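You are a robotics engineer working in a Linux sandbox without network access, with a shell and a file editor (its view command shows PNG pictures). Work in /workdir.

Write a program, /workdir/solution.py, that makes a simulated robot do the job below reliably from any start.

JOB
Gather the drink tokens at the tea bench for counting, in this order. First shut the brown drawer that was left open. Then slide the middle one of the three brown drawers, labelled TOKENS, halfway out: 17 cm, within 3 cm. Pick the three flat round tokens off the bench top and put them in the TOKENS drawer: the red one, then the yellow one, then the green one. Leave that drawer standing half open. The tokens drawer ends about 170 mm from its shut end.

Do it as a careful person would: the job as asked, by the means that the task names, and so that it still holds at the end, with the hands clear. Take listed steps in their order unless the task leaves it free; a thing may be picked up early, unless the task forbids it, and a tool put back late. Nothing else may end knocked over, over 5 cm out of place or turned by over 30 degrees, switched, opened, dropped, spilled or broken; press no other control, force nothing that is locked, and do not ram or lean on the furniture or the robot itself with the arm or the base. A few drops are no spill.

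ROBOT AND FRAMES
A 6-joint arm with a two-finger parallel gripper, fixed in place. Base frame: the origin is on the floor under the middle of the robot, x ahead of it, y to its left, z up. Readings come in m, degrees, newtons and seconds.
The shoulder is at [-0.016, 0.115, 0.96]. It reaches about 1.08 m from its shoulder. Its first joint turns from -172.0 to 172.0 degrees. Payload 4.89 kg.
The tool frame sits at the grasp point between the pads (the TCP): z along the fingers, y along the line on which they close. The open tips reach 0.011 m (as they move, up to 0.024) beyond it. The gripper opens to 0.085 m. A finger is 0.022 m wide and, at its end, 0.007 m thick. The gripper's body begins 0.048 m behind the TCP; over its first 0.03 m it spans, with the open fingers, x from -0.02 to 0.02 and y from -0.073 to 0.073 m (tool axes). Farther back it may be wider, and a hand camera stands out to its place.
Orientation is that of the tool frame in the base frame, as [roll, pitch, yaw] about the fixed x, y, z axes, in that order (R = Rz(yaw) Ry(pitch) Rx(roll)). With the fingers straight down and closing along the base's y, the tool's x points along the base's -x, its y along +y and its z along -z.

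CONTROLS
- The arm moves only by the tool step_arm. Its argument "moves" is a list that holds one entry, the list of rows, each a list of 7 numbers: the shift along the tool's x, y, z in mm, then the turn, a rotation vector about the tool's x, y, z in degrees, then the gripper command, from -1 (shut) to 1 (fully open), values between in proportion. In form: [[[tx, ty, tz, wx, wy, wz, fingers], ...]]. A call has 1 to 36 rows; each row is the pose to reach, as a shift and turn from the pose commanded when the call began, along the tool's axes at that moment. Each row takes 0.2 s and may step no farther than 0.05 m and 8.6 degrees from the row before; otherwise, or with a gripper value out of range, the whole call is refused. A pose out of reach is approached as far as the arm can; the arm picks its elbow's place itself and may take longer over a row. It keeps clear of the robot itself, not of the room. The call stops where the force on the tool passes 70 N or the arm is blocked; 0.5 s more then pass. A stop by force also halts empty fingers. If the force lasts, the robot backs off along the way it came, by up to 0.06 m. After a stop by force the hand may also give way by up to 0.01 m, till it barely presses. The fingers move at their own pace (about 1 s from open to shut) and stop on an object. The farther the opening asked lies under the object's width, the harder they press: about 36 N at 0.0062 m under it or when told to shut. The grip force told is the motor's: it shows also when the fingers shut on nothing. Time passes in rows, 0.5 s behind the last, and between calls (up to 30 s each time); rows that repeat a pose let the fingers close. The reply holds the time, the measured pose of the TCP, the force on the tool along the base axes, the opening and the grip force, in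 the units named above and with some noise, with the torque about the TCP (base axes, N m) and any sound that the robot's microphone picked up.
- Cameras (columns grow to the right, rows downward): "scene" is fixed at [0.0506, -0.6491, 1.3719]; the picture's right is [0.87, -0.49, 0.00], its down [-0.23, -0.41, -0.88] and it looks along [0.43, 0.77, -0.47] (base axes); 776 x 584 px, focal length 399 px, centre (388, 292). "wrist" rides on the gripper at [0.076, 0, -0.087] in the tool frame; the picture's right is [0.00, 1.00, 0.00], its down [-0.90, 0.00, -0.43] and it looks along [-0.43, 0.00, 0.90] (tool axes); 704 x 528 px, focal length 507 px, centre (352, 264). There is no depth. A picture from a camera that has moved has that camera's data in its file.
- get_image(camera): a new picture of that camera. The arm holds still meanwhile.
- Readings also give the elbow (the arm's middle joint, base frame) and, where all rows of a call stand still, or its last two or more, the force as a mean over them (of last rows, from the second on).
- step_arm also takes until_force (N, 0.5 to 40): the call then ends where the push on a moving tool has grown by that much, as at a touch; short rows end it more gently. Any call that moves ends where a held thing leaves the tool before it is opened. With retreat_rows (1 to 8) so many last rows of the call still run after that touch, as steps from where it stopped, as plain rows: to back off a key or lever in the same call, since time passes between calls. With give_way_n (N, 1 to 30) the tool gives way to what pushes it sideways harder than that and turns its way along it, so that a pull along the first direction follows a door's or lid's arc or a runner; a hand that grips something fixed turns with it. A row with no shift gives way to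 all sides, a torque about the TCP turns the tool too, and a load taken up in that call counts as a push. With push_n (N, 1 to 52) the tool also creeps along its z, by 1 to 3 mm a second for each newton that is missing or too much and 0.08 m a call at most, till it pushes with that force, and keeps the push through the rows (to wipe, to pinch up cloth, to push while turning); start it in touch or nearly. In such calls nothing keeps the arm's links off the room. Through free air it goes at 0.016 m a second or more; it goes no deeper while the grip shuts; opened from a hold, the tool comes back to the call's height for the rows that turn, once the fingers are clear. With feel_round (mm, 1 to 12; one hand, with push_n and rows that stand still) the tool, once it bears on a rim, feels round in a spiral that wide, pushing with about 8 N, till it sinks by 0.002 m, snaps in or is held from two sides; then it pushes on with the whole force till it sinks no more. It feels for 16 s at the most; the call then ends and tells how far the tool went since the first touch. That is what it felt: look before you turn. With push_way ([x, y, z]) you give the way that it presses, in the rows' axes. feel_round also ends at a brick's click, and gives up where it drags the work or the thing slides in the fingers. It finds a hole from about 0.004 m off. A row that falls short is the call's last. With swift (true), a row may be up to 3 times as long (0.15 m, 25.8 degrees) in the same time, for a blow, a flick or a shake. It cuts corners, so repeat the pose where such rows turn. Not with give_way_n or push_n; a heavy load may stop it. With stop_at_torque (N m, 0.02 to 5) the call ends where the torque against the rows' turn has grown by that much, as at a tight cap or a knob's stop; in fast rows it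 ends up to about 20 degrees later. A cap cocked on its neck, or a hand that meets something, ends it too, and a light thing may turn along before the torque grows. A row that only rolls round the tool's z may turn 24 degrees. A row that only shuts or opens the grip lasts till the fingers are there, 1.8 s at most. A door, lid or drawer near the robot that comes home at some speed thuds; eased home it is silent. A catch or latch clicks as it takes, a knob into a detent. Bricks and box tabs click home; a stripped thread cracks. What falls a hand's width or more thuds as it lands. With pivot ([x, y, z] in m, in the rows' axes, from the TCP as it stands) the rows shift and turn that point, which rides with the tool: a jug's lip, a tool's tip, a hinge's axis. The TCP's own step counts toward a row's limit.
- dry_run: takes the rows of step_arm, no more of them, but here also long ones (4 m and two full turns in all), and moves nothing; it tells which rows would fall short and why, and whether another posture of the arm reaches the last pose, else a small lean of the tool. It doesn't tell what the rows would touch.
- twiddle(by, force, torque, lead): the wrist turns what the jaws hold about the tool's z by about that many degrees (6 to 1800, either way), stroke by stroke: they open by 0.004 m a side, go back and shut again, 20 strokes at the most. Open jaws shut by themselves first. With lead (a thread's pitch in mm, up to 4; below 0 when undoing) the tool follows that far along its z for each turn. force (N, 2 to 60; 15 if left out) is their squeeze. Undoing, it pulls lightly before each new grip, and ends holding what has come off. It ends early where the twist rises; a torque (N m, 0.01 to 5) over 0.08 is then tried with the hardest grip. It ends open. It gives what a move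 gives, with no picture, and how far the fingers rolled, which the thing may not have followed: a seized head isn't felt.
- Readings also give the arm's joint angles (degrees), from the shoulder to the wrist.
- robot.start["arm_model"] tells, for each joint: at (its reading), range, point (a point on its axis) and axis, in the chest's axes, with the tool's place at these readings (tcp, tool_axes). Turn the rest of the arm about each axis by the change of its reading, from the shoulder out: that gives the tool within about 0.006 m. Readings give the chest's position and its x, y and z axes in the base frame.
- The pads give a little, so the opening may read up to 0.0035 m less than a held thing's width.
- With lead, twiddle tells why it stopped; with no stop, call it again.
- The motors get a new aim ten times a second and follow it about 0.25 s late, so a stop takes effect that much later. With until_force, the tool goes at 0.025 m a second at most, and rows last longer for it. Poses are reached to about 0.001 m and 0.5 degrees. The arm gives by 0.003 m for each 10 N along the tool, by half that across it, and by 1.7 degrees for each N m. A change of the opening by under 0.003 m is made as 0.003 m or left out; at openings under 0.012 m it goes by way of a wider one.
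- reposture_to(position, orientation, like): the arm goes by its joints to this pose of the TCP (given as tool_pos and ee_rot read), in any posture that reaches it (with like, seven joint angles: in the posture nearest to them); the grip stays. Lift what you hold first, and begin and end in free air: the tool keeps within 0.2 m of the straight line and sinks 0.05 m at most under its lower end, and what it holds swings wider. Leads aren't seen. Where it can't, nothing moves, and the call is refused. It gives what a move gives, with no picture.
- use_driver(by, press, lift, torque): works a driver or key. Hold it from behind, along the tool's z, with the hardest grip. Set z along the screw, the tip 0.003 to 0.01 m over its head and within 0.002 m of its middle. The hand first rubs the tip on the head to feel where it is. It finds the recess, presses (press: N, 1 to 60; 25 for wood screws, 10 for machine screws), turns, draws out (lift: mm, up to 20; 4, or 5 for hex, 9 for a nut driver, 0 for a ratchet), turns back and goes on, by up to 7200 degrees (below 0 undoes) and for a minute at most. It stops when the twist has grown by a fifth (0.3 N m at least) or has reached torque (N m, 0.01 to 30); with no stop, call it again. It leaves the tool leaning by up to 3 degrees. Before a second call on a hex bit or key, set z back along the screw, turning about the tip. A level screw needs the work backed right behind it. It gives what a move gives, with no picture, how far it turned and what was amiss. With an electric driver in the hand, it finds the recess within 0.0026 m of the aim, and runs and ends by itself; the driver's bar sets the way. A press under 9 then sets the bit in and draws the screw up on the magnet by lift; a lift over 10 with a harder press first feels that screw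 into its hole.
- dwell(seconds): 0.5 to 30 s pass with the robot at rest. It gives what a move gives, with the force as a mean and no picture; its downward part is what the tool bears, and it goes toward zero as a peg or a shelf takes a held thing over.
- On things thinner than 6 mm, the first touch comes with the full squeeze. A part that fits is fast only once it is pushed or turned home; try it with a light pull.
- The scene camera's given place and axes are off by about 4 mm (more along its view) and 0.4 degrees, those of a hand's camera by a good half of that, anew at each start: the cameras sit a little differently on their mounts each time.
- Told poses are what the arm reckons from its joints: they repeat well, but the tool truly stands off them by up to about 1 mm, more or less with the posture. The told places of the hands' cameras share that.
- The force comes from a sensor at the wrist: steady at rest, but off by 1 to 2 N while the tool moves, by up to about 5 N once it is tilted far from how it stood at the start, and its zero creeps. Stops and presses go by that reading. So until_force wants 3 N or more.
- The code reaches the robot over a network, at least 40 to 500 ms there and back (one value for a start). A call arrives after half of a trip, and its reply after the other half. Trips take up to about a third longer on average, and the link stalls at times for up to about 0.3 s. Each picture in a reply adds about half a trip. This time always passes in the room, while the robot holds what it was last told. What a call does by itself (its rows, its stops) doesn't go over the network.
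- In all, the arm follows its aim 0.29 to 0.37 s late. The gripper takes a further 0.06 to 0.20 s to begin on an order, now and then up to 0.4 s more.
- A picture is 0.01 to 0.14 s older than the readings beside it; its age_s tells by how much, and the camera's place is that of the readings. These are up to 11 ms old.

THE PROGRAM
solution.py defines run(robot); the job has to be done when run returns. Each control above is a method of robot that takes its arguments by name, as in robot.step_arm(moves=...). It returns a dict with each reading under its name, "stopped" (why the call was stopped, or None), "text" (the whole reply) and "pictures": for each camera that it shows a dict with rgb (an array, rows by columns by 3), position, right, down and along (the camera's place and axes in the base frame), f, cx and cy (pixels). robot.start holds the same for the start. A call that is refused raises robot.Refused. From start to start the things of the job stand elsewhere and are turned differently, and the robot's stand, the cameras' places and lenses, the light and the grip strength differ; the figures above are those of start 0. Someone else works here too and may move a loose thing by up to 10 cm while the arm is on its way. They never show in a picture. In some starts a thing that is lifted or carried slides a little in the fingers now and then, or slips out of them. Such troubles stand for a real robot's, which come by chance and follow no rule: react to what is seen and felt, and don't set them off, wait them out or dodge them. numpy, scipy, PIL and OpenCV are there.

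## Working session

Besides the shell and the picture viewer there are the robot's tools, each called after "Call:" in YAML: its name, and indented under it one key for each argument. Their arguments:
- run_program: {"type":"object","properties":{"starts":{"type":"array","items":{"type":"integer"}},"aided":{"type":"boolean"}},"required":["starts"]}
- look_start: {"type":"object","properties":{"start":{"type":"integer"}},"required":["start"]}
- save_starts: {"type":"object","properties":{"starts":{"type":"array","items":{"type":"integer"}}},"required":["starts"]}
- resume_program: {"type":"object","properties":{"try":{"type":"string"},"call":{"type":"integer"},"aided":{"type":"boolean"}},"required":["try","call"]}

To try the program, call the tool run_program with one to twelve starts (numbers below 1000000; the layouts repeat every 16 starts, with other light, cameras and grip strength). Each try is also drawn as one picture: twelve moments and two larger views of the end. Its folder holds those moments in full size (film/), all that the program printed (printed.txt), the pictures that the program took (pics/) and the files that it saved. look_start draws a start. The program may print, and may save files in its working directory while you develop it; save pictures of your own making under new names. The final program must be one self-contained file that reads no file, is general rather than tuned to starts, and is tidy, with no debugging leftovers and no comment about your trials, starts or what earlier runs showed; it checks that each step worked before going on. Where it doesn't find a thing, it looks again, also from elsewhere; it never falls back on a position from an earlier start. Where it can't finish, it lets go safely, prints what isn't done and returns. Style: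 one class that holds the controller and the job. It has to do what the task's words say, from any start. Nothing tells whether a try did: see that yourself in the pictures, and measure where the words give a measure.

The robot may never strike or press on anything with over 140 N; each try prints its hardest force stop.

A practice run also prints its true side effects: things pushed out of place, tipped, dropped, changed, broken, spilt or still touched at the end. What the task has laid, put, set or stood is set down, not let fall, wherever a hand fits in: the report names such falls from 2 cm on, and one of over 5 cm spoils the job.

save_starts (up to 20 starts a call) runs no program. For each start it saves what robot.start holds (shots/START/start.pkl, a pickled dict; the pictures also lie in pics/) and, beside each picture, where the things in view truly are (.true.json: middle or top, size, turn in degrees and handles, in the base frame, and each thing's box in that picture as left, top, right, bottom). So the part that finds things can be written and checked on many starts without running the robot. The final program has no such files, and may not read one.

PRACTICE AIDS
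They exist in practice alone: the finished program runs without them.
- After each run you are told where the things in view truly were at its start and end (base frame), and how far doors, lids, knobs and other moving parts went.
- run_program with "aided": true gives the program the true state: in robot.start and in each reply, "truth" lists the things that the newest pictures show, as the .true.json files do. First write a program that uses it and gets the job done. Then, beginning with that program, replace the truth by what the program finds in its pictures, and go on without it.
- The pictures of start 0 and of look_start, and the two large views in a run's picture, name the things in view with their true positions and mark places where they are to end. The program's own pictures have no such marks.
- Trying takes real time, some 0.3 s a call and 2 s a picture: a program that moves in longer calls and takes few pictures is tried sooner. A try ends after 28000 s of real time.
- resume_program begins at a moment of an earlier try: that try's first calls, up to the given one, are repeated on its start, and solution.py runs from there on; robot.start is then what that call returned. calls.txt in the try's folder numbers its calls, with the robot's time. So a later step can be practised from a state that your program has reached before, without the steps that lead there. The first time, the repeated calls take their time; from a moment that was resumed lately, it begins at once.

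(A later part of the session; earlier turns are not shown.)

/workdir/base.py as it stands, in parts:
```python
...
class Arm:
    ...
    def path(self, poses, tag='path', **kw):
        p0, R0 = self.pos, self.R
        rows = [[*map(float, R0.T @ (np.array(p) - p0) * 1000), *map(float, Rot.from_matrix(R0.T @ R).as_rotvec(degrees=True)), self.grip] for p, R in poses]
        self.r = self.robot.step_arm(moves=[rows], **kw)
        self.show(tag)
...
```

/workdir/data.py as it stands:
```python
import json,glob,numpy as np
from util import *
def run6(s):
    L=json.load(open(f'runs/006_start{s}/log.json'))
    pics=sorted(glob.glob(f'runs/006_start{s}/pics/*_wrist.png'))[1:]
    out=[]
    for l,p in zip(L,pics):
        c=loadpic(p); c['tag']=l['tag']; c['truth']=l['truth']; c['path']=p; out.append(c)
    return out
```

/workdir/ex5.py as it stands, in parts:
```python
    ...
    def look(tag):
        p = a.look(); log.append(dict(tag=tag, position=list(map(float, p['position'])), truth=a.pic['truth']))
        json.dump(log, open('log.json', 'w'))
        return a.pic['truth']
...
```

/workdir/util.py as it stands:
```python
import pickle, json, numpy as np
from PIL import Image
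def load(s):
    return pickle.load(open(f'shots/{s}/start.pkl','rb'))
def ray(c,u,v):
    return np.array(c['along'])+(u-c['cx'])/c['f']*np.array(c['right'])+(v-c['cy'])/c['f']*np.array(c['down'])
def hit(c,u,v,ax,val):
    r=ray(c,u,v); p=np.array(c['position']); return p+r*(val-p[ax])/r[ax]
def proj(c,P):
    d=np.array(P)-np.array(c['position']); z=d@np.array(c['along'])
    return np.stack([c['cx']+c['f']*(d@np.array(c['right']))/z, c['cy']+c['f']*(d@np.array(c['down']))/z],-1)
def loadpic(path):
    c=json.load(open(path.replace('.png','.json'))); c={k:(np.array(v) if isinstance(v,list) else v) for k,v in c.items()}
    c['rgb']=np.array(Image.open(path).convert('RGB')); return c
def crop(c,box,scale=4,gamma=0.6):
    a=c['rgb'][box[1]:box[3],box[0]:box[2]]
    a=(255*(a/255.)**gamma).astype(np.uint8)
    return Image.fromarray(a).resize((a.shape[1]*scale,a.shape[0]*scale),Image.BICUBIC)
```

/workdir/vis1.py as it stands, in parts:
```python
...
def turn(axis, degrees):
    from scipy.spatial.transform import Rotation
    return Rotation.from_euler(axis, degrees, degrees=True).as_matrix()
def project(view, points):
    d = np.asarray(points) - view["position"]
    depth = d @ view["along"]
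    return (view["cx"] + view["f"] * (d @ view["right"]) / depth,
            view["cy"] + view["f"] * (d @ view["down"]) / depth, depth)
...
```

View /tmp/b.png

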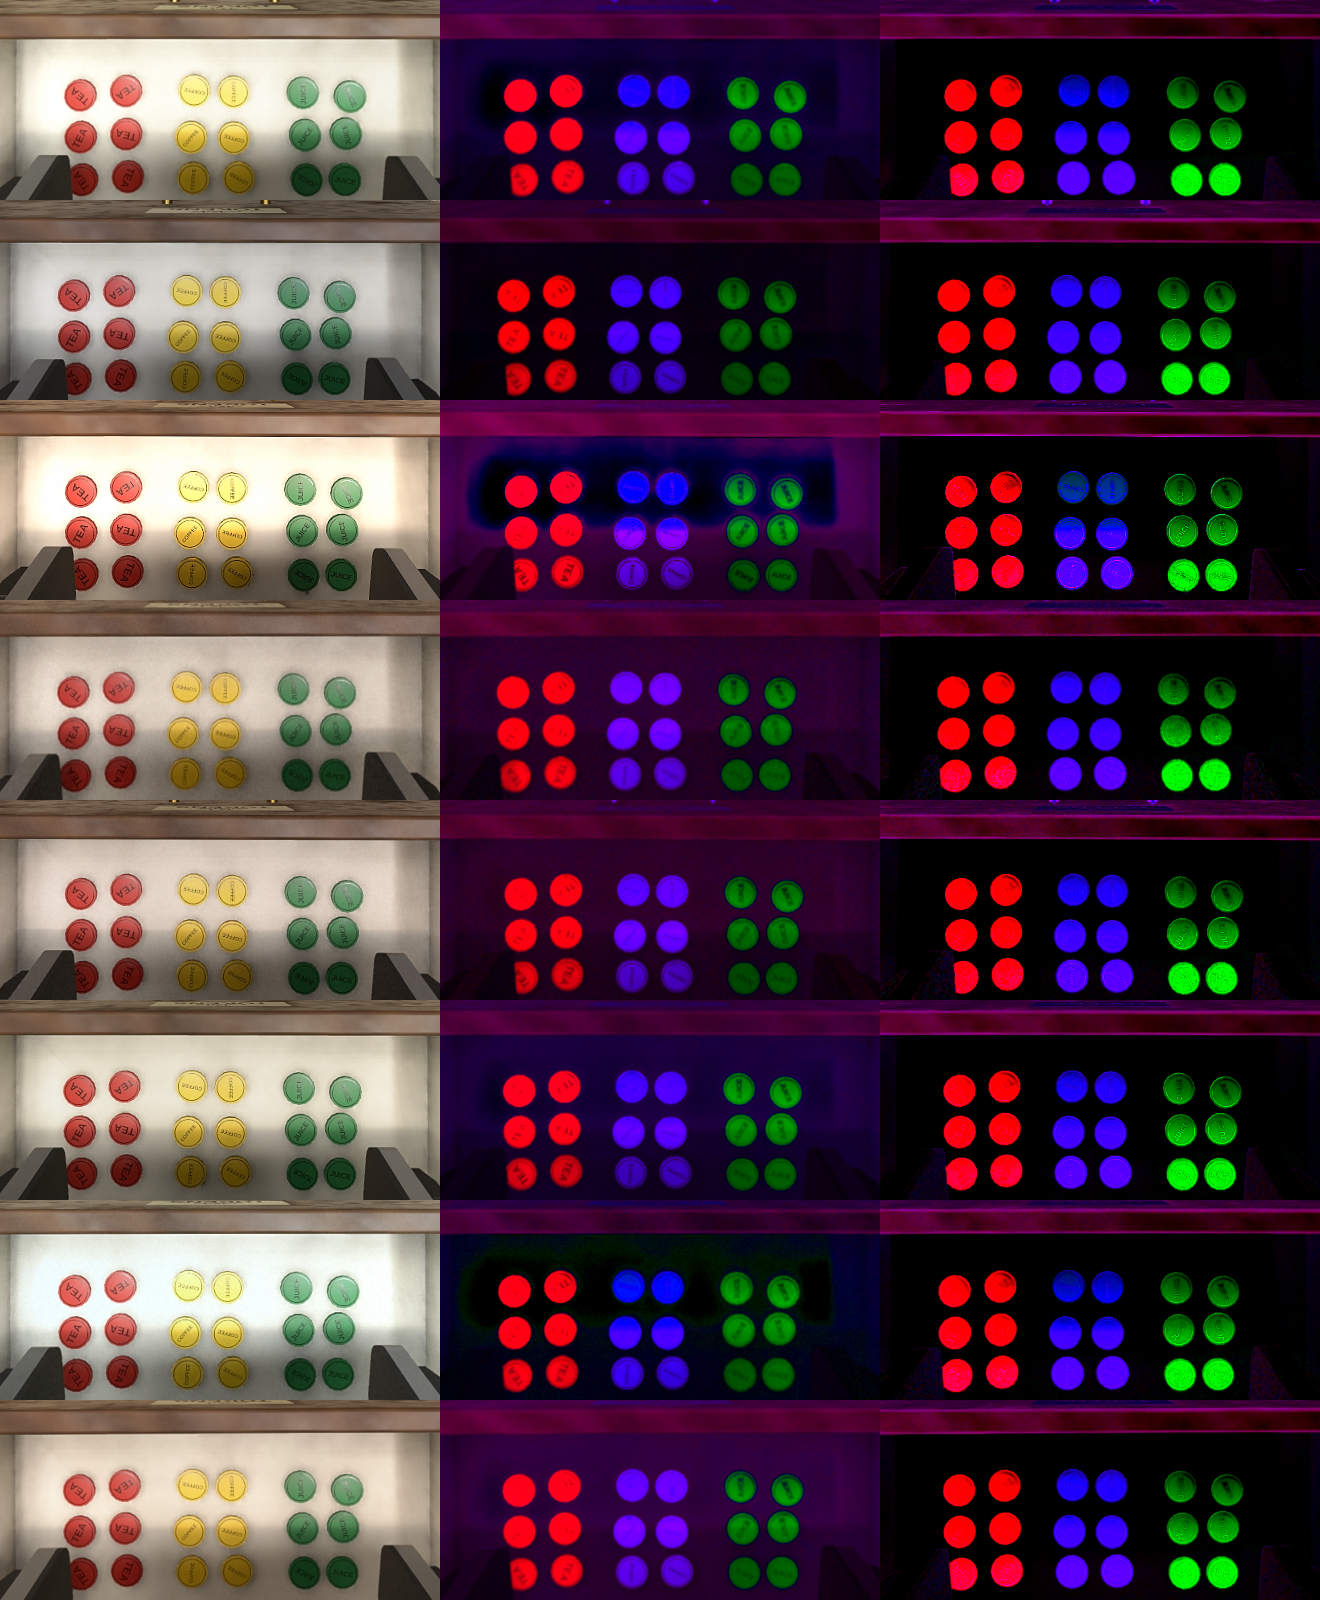

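```bash
cd /workdir && cat > vis2.py <<'E'
import numpy as np
from scipy import ndimage
from vis1 import project
TOKEN=0.032
def top_view(view,z,xs,ys):
    X,Y=np.meshgrid(xs,ys,indexing='ij')
    u,v,d=project(view,np.stack([X,Y,np.full_like(X,z)],-1))
    return np.stack([ndimage.map_coordinates(view['rgb'][...,k].astype(float),[v-0.5,u-0.5],order=1) for k in range(3)],-1)
def tints(rgb):
    r,g,b=np.moveaxis(rgb,-1,0)
    return dict(red=r-np.maximum(g,b),yellow=np.minimum(r,g)-b,green=g-np.maximum(r,b))
def discs(view,edge,yc,z):
    xs=edge+np.arange(0,0.36,0.001); ys=yc+np.arange(-0.6,0.6,0.001)
    rgb=ndimage.gaussian_filter(top_view(view,z,xs,ys),(0.7,0.7,0))
    chroma=np.ptp(rgb,axis=-1)
    found=[]
    for name,score,levels in (('c',chroma,(30,45,65,90)),('b',chroma+rgb.max(-1),(130,170,210))):
      for level in levels:
        labels,_=ndimage.label(ndimage.binary_fill_holes(score>level))
        for k,box in enumerate(ndimage.find_objects(labels),1):
            if not all(25<b.stop-b.start<50 for b in box): continue
            cells=np.argwhere(labels[box]==k)+[box[0].start,box[1].start]
            short,long=4*np.sqrt(np.linalg.eigvalsh(np.cov(cells.T)))
            full=len(cells)/(np.pi*short*long/4)
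            mean=rgb[tuple(cells.T)].mean(0); t=tints(mean); col=max(t,key=t.get)
            c=cells.mean(0)/1000+[xs[0],ys[0]]
            found.append((col,c,short,long,full,t[col],name,level))
    return found
E
cat > /tmp/e.py <<'E'
from data import *
from vis2 import *
import time
pos=[];neg=[];miss=0
for s in range(1,9):
    P=run6(s)
    h=[t for t in P[7]['truth'] if t['name']=='tokens drawer'][0]['handles'][0]
    for i,c in enumerate(P):
        if c['tag'] not in('survey','sweep','near','hover','down','lost'): continue
        T=[t for t in c['truth'] if t['name']=='drink token' and t['centre'][2]>0.9]
        t0=time.time(); F=discs(c,h[0]-0.01,h[1],0.922); dt=time.time()-t0
        ok=[f for f in F if 29<f[2]<35.5 and f[3]<44 and f[4]>0.985 and f[5]>20]
        for t in T:
            m=[f for f in ok if np.linalg.norm(f[1]-t['centre'][:2])<0.02]
            if m:
                e=np.median([f[1] for f in m],axis=0)-t['centre'][:2]
                if c['tag']!='survey': print(s,i,c['tag'],{f[0] for f in m},len(m),np.round(e*1000,1),np.round(np.median([f[2:6] for f in m],axis=0),3))
            elif c['tag']!='survey': print(s,i,c['tag'],'MISS',t['centre'],t.get('box'))
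        for f in ok:
            if all(np.linalg.norm(f[1]-t['centre'][:2])>0.02 for t in T): print(s,i,c['tag'],'FALSE',f)
print(dt)
E
PYTHONPATH=. python3 /tmp/e.py | cut -c1-150 | awk 'NR<=60 || /FALSE|MISS/'
python3 - <<'E'
import sys; sys.path.insert(0,'/workdir')
from util import *
import glob
for s in range(16):
    T=json.load(open(sorted(glob.glob(f'/workdir/shots/{s}/pics/*scene.true.json'))[0]))
    T=T if isinstance(T,list) else T['things']
    print(s,[(t['centre'][:2],round(float(np.hypot(t['centre'][0]-0.06,t['centre'][1])),2)) for t in T if t['name']=='drink token' and t['centre'][2]>0.9])
E
```

```text
1 9 sweep {'red'} 6 [4.1 3.2] [ 33.697  34.899   0.999 113.406]
1 9 sweep {'yellow'} 4 [4.4 1.4] [34.411 37.443  0.999 47.018]
1 9 sweep MISS [0.668, -0.385, 0.922] None
1 10 sweep {'red'} 6 [4.2 6.7] [ 33.755  36.01    0.999 105.485]
1 10 sweep {'yellow'} 5 [5.2 4. ] [33.954 35.887  0.999 60.117]
1 10 sweep {'green'} 6 [3.3 0.5] [32.912 33.734  0.999 81.869]
1 11 sweep MISS [0.718, -0.044, 0.922] None
1 11 sweep MISS [0.778, -0.183, 0.922] None
1 11 sweep {'green'} 5 [3.2 4.1] [32.203 32.665  0.999 61.928]
1 12 near {'red'} 6 [4.5 3. ] [ 33.716  34.878   0.999 122.664]
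1 12 near MISS [0.778, -0.183, 0.922] None
1 12 near MISS [0.668, -0.385, 0.922] None
1 13 hover {'red'} 5 [3.5 2.8] [33.198 35.368  0.999 88.078]
1 13 hover MISS [0.778, -0.183, 0.922] None
1 13 hover MISS [0.668, -0.385, 0.922] None
1 14 down {'red'} 5 [3.7 2.9] [33.06  36.13   0.998 88.818]
1 14 down MISS [0.778, -0.183, 0.922] None
1 14 down MISS [0.668, -0.385, 0.922] None
2 9 sweep {'red'} 7 [ 4.7 -4.3] [ 32.692  32.855   0.999 120.318]
2 9 sweep {'yellow'} 7 [ 4.1 -4.6] [ 32.773  35.229   0.999 104.66 ]
2 9 sweep MISS [0.668, -0.367, 0.922] None
2 10 sweep MISS [0.692, -0.014, 0.922] None
2 10 sweep {'yellow'} 7 [ 4.2 -4. ] [ 32.841  33.812   0.999 104.006]
2 10 sweep {'green'} 6 [ 4.2 -4.3] [31.743 32.251  0.999 55.534]
2 11 sweep MISS [0.692, -0.014, 0.922] None
2 11 sweep {'yellow'} 3 [ 4.5 -6.8] [29.419 37.326  0.988 90.293]
2 11 sweep {'green'} 4 [ 4.5 -4. ] [31.382 31.868  0.999 45.779]
2 12 near {'red'} 7 [ 4.1 -3.9] [ 32.293  33.083   0.999 122.674]
2 12 near MISS [0.725, -0.208, 0.922] None
2 12 near MISS [0.668, -0.367, 0.922] None
2 13 hover {'red'} 6 [ 4.1 -3.5] [31.862 32.895  0.999 92.248]
2 13 hover MISS [0.725, -0.208, 0.922] None
2 13 hover MISS [0.668, -0.367, 0.922] None
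2 14 down {'red'} 2 [ 3.6 -3. ] [30.819 34.411  0.997 61.956]
2 14 down MISS [0.725, -0.208, 0.922] None
2 14 down MISS [0.668, -0.367, 0.922] None
3 9 sweep {'red'} 7 [1.8 2.5] [ 32.66   33.122   0.999 104.771]
3 9 sweep {'yellow'} 5 [0.7 3.7] [32.592 34.581  0.999 68.131]
3 9 sweep MISS [0.756, -0.295, 0.922] None
3 10 sweep {'red'} 6 [2.2 1.3] [ 33.071  35.216   0.999 101.254]
3 10 sweep {'yellow'} 5 [1.6 2.1] [32.374 33.28   0.999 73.139]
3 10 sweep {'green'} 6 [1.3 2.6] [31.586 32.208  0.999 77.254]
3 11 sweep MISS [0.677, 0.015, 0.922] None
3 11 sweep MISS [0.684, -0.163, 0.922] None
3 11 sweep {'green'} 6 [1.9 2. ] [31.454 31.857  0.998 73.568]
3 12 near {'red'} 7 [1.  1.9] [ 32.59   33.484   0.999 128.75 ]
3 12 near MISS [0.684, -0.163, 0.922] None
3 12 near MISS [0.756, -0.295, 0.922] None
3 13 hover {'red'} 1 [-2.1  5.8] [ 30.479  37.905   0.989 120.217]
3 13 hover MISS [0.684, -0.163, 0.922] None
3 13 hover MISS [0.756, -0.295, 0.922] None
3 14 down {'red'} 3 [0.2 2.8] [31.329 34.031  0.998 78.187]
3 14 down MISS [0.684, -0.163, 0.922] None
3 14 down MISS [0.756, -0.295, 0.922] None
4 9 sweep {'red'} 7 [ 2.6 -4.4] [ 33.141  34.192   0.999 134.493]
4 9 sweep {'yellow'} 7 [ 2.3 -5.1] [ 33.532  35.812   0.999 118.925]
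4 9 sweep MISS [0.801, -0.45, 0.922] None
4 10 sweep {'red'} 7 [ 2.3 -4.4] [ 33.06   35.051   0.999 134.356]
4 10 sweep {'yellow'} 6 [ 2.5 -4.5] [ 33.241  34.344   0.999 118.735]
4 10 sweep {'green'} 5 [ 2.9 -6. ] [31.993 33.432  0.999 62.816]
4 11 sweep MISS [0.825, -0.034, 0.922] None
4 12 near MISS [0.766, -0.23, 0.922] None
4 12 near MISS [0.801, -0.45, 0.922] None
4 13 hover MISS [0.766, -0.23, 0.922] None
4 13 hover MISS [0.801, -0.45, 0.922] None
4 14 down MISS [0.766, -0.23, 0.922] None
4 14 down MISS [0.801, -0.45, 0.922] None
5 9 sweep MISS [0.674, -0.365, 0.922] None
5 11 sweep MISS [0.764, 0.002, 0.922] None
5 12 near MISS [0.685, -0.18, 0.922] None
5 12 near MISS [0.674, -0.365, 0.922] None
5 13 hover MISS [0.685, -0.18, 0.922] None
5 13 hover MISS [0.674, -0.365, 0.922] None
5 14 down MISS [0.685, -0.18, 0.922] None
5 14 down MISS [0.674, -0.365, 0.922] None
6 9 sweep MISS [0.865, -0.297, 0.922] None
6 11 sweep MISS [0.778, 0.024, 0.922] None
6 11 sweep MISS [0.834, -0.086, 0.922] None
6 12 near MISS [0.834, -0.086, 0.922] None
6 12 near MISS [0.865, -0.297, 0.922] None
6 13 hover MISS [0.834, -0.086, 0.922] None
6 13 hover MISS [0.865, -0.297, 0.922] None
6 14 down MISS [0.834, -0.086, 0.922] None
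6 14 down MISS [0.865, -0.297, 0.922] None
7 9 sweep MISS [0.707, -0.303, 0.922] None
7 11 sweep MISS [0.694, 0.004, 0.922] None
7 11 sweep MISS [0.758, -0.128, 0.922] None
7 12 near MISS [0.758, -0.128, 0.922] None
7 12 near MISS [0.707, -0.303, 0.922] None
7 13 hover MISS [0.758, -0.128, 0.922] None
7 13 hover MISS [0.707, -0.303, 0.922] None
7 14 down MISS [0.758, -0.128, 0.922] None
7 14 down MISS [0.707, -0.303, 0.922] None
7 17 lost MISS [0.707, -0.303, 0.922] None
7 18 near MISS [0.707, -0.303, 0.922] None
7 19 hover MISS [0.693, -0.029, 0.922] None
7 19 hover MISS [0.707, -0.303, 0.922] None
7 20 down MISS [0.693, -0.029, 0.922] None
7 20 down MISS [0.707, -0.303, 0.922] None
8 9 sweep MISS [0.832, -0.418, 0.922] None
8 11 sweep MISS [0.782, -0.089, 0.922] None
8 11 sweep MISS [0.787, -0.182, 0.922] None
8 12 near MISS [0.787, -0.182, 0.922] None
8 12 near MISS [0.832, -0.418, 0.922] None
8 13 hover MISS [0.787, -0.182, 0.922] None
8 13 hover MISS [0.832, -0.418, 0.922] None
8 14 down MISS [0.787, -0.182, 0.922] None
8 14 down MISS [0.832, -0.418, 0.922] None
0 [([0.728, 0.024], 0.67), ([0.778, -0.129], 0.73), ([0.831, -0.313], 0.83)]
1 [([0.718, -0.044], 0.66), ([0.778, -0.183], 0.74), ([0.668, -0.385], 0.72)]
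2 [([0.692, -0.014], 0.63), ([0.725, -0.208], 0.7), ([0.668, -0.367], 0.71)]
3 [([0.677, 0.015], 0.62), ([0.684, -0.163], 0.64), ([0.756, -0.295], 0.76)]
4 [([0.825, -0.034], 0.77), ([0.766, -0.23], 0.74), ([0.801, -0.45], 0.87)]
5 [([0.764, 0.002], 0.7), ([0.685, -0.18], 0.65), ([0.674, -0.365], 0.71)]
6 [([0.778, 0.024], 0.72), ([0.834, -0.086], 0.78), ([0.865, -0.297], 0.86)]
7 [([0.694, 0.004], 0.63), ([0.758, -0.128], 0.71), ([0.707, -0.303], 0.71)]
8 [([0.782, -0.089], 0.73), ([0.787, -0.182], 0.75), ([0.832, -0.418], 0.88)]
9 [([0.792, -0.014], 0.73), ([0.896, -0.159], 0.85), ([0.826, -0.341], 0.84)]
10 [([0.781, -0.008], 0.72), ([0.796, -0.142], 0.75), ([0.821, -0.373], 0.85)]
11 [([0.841, 0.016], 0.78), ([0.84, -0.19], 0.8), ([0.771, -0.349], 0.79)]
12 [([0.838, -0.081], 0.78), ([0.807, -0.234], 0.78), ([0.786, -0.382], 0.82)]
13 [([0.817, 0.085], 0.76), ([0.718, -0.126], 0.67), ([0.79, -0.306], 0.79)]
14 [([0.835, 0.063], 0.78), ([0.81, -0.123], 0.76), ([0.786, -0.323], 0.79)]
15 [([0.783, 0.103], 0.73), ([0.768, -0.127], 0.72), ([0.881, -0.25], 0.86)]
```

```bash
cd /workdir && cat > main.py <<'E'
"""Shut the open drawer, half open the TOKENS drawer and put the three tokens in it.

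Once the drawers are found, all places are in the bench frame: its origin is on the
front edge of the bench top above the middle drawer, x runs into the bench, z is up.
"""
import numpy as np
from scipy import ndimage
from scipy.optimize import least_squares
from scipy.spatial.transform import Rotation

# The hand (m).
DOWN = np.diag([-1.0, 1.0, -1.0])
WIDE = 0.085
PAD_HALF_WIDTH = 0.011
PAD_THICKNESS = 0.007

# The furniture and the tokens (m, bench frame).
HANDLE_X, HANDLE_Z = 0.010, -0.158
FRONT_X = 0.040
FLOOR_Z = -0.195
BAR_RADIUS = 0.005
TOKEN_WIDTH, TOKEN_HEIGHT = 0.032, 0.004
COLOURS = ("red", "yellow", "green")

# The hand only passes between bench and drawer front in the upper part of the
# allowed 0.14 to 0.20 m, leaning and turned so that its camera lies along the gap.
OPENING, OPENING_SLACK = 0.188, 0.007
SLOT_LEAN = 9
SLOT_PATH = ((-0.079, 0.038, 46), (-0.079, -0.050, 46), (-0.078, -0.108, 46),
             (-0.073, -0.122, 55), (-0.073, -0.158, 55))  # x, z, yaw
SET_DOWN_X = -0.077
SET_DOWN_Y = (-0.115, 0.148)

# Heights of the TCP over the bench top, and the opening that straddles a token.
HOVER, CARRY = 0.042, 0.038
STRADDLE = 0.052

# Millimetre grids for top views of the bench top and of the drawer's floor.
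BENCH_GRID = np.arange(-0.02, 0.34, 0.001), np.arange(-0.6, 0.6, 0.001)
FLOOR_GRID = np.arange(-0.120, 0.04, 0.001), np.arange(-0.205, 0.205, 0.001)


class TeaBench:
    def __init__(self, robot):
        self.robot = robot
        self.reading = robot.start
        self.gap = WIDE
        self.origin, self.axes = np.zeros(3), np.eye(3)
        self.bow = self.bow_shape()
        self.open_handle = self.shut_handle = None
        self.opening = 0.0
        self.opening_bias = None
        self.floor = None
        self.tokens = {}

    # ------------------------------------------------------------------ the job

    def do_job(self):
        steps = [("find the three drawers", self.find_drawers),
                 ("shut the open drawer", self.shut_open_drawer),
                 ("slide the TOKENS drawer halfway out", self.open_tokens_drawer)]
        steps += [(f"put the {colour} token in the drawer", lambda c=colour: self.stow(c))
                  for colour in COLOURS]
        for done, (_, step) in enumerate(steps):
            try:
                step()
            except (RuntimeError, self.robot.Refused) as trouble:
                print(f"Stopped: {trouble}.")
                print("Not done: " + "; ".join(name for name, _ in steps[done:]) + ".")
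                break
        else:
            print(f"Done. The TOKENS drawer stands {self.opening * 1000:.0f} mm open.")
        try:
            self.withdraw()
        except (RuntimeError, self.robot.Refused) as trouble:
            print(f"Could not draw the hand clear: {trouble}.")

    def find_drawers(self):
        """Look along the bench for three handles in a row and set up the bench frame."""
        rounds = (((0.37, 1.10, 20), ((0.30, 0), (0.13, 0), (-0.04, 0), (-0.21, -15), (-0.38, -15))),
                  ((0.40, 1.16, 12), ((-0.50, -20), (-0.28, -10), (-0.10, 0), (0.20, 0), (0.45, 10))))
        sightings = []
        for (x, z, lean), stations in rounds:
            for y, yaw in stations:
                if self.go_if_in_reach([x, y, z], self.downward(yaw, lean)):
                    sightings += self.handles_in(self.look())
            row = self.handle_row(sightings)
            if row is not None:
                break
        else:
            raise RuntimeError("three drawer handles in a row were not found")
        inward = self.turn("z", np.median(row[:, 3]))[:, 0]
        right, middle, left = row[:, :3]
        opened, other = sorted((left, right), key=lambda handle: handle @ inward)
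        self.open_handle, = self.set_frame(middle, other, [opened])

    def shut_open_drawer(self):
        handle = self.open_handle
        for force in (20, 40):
            handle, facing = self.face_handle(handle)
            try:
                self.grip_handle(handle, facing)
                way = HANDLE_X - handle[0]
                end = self.pose()[0] + [way, 0, 0]
                if way > 0.03:
                    self.slide(way - 0.025)
                home = self.feel([(end + [0.02, 0, 0], facing)], force, stride=0.003)
            finally:
                self.leave_handle()
            handle = self.sight_handle([HANDLE_X, handle[1], handle[2]], within=0.25)
            if home and handle[0] > HANDLE_X - 0.012:
                self.shut_handle = handle
                return
        raise RuntimeError("the open drawer does not go home")

    def open_tokens_drawer(self):
        handle, facing = self.face_handle(np.array([HANDLE_X, 0, HANDLE_Z]))
        handle, = self.set_frame(handle, self.shut_handle, [handle])
        self.rise()
        self.pull_to_opening(feel_front=True)
        self.inspect_drawer()

    def stow(self, colour):
        """Bring one token from the bench into the drawer, picking it up anew if it slips."""
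        for _ in range(6):
            before = self.floor
            lane = self.free_lane()
            self.pick(colour)
            if not self.carry_to_edge(lane):
                print(f"The {colour} token slipped over the bench; picking it up again.")
                continue
            if not self.set_down(lane):
                print(f"The {colour} token slipped out of the fingers on the way into the drawer.")
            for side in (0.0, -0.06, 0.06):
                if self.has_gained(colour, before, self.view_drawer(side)):
                    del self.tokens[colour]
                    self.inspect_drawer(look=side != 0.0)
                    return
        raise RuntimeError(f"the {colour} token keeps slipping")

    def withdraw(self):
        """End empty-handed, well above the bench."""
        if self.holds_token():
            self.put_back()
        if self.open_handle is not None:
            self.rise(0.2)
E
echo
```

```text
(no output)
```

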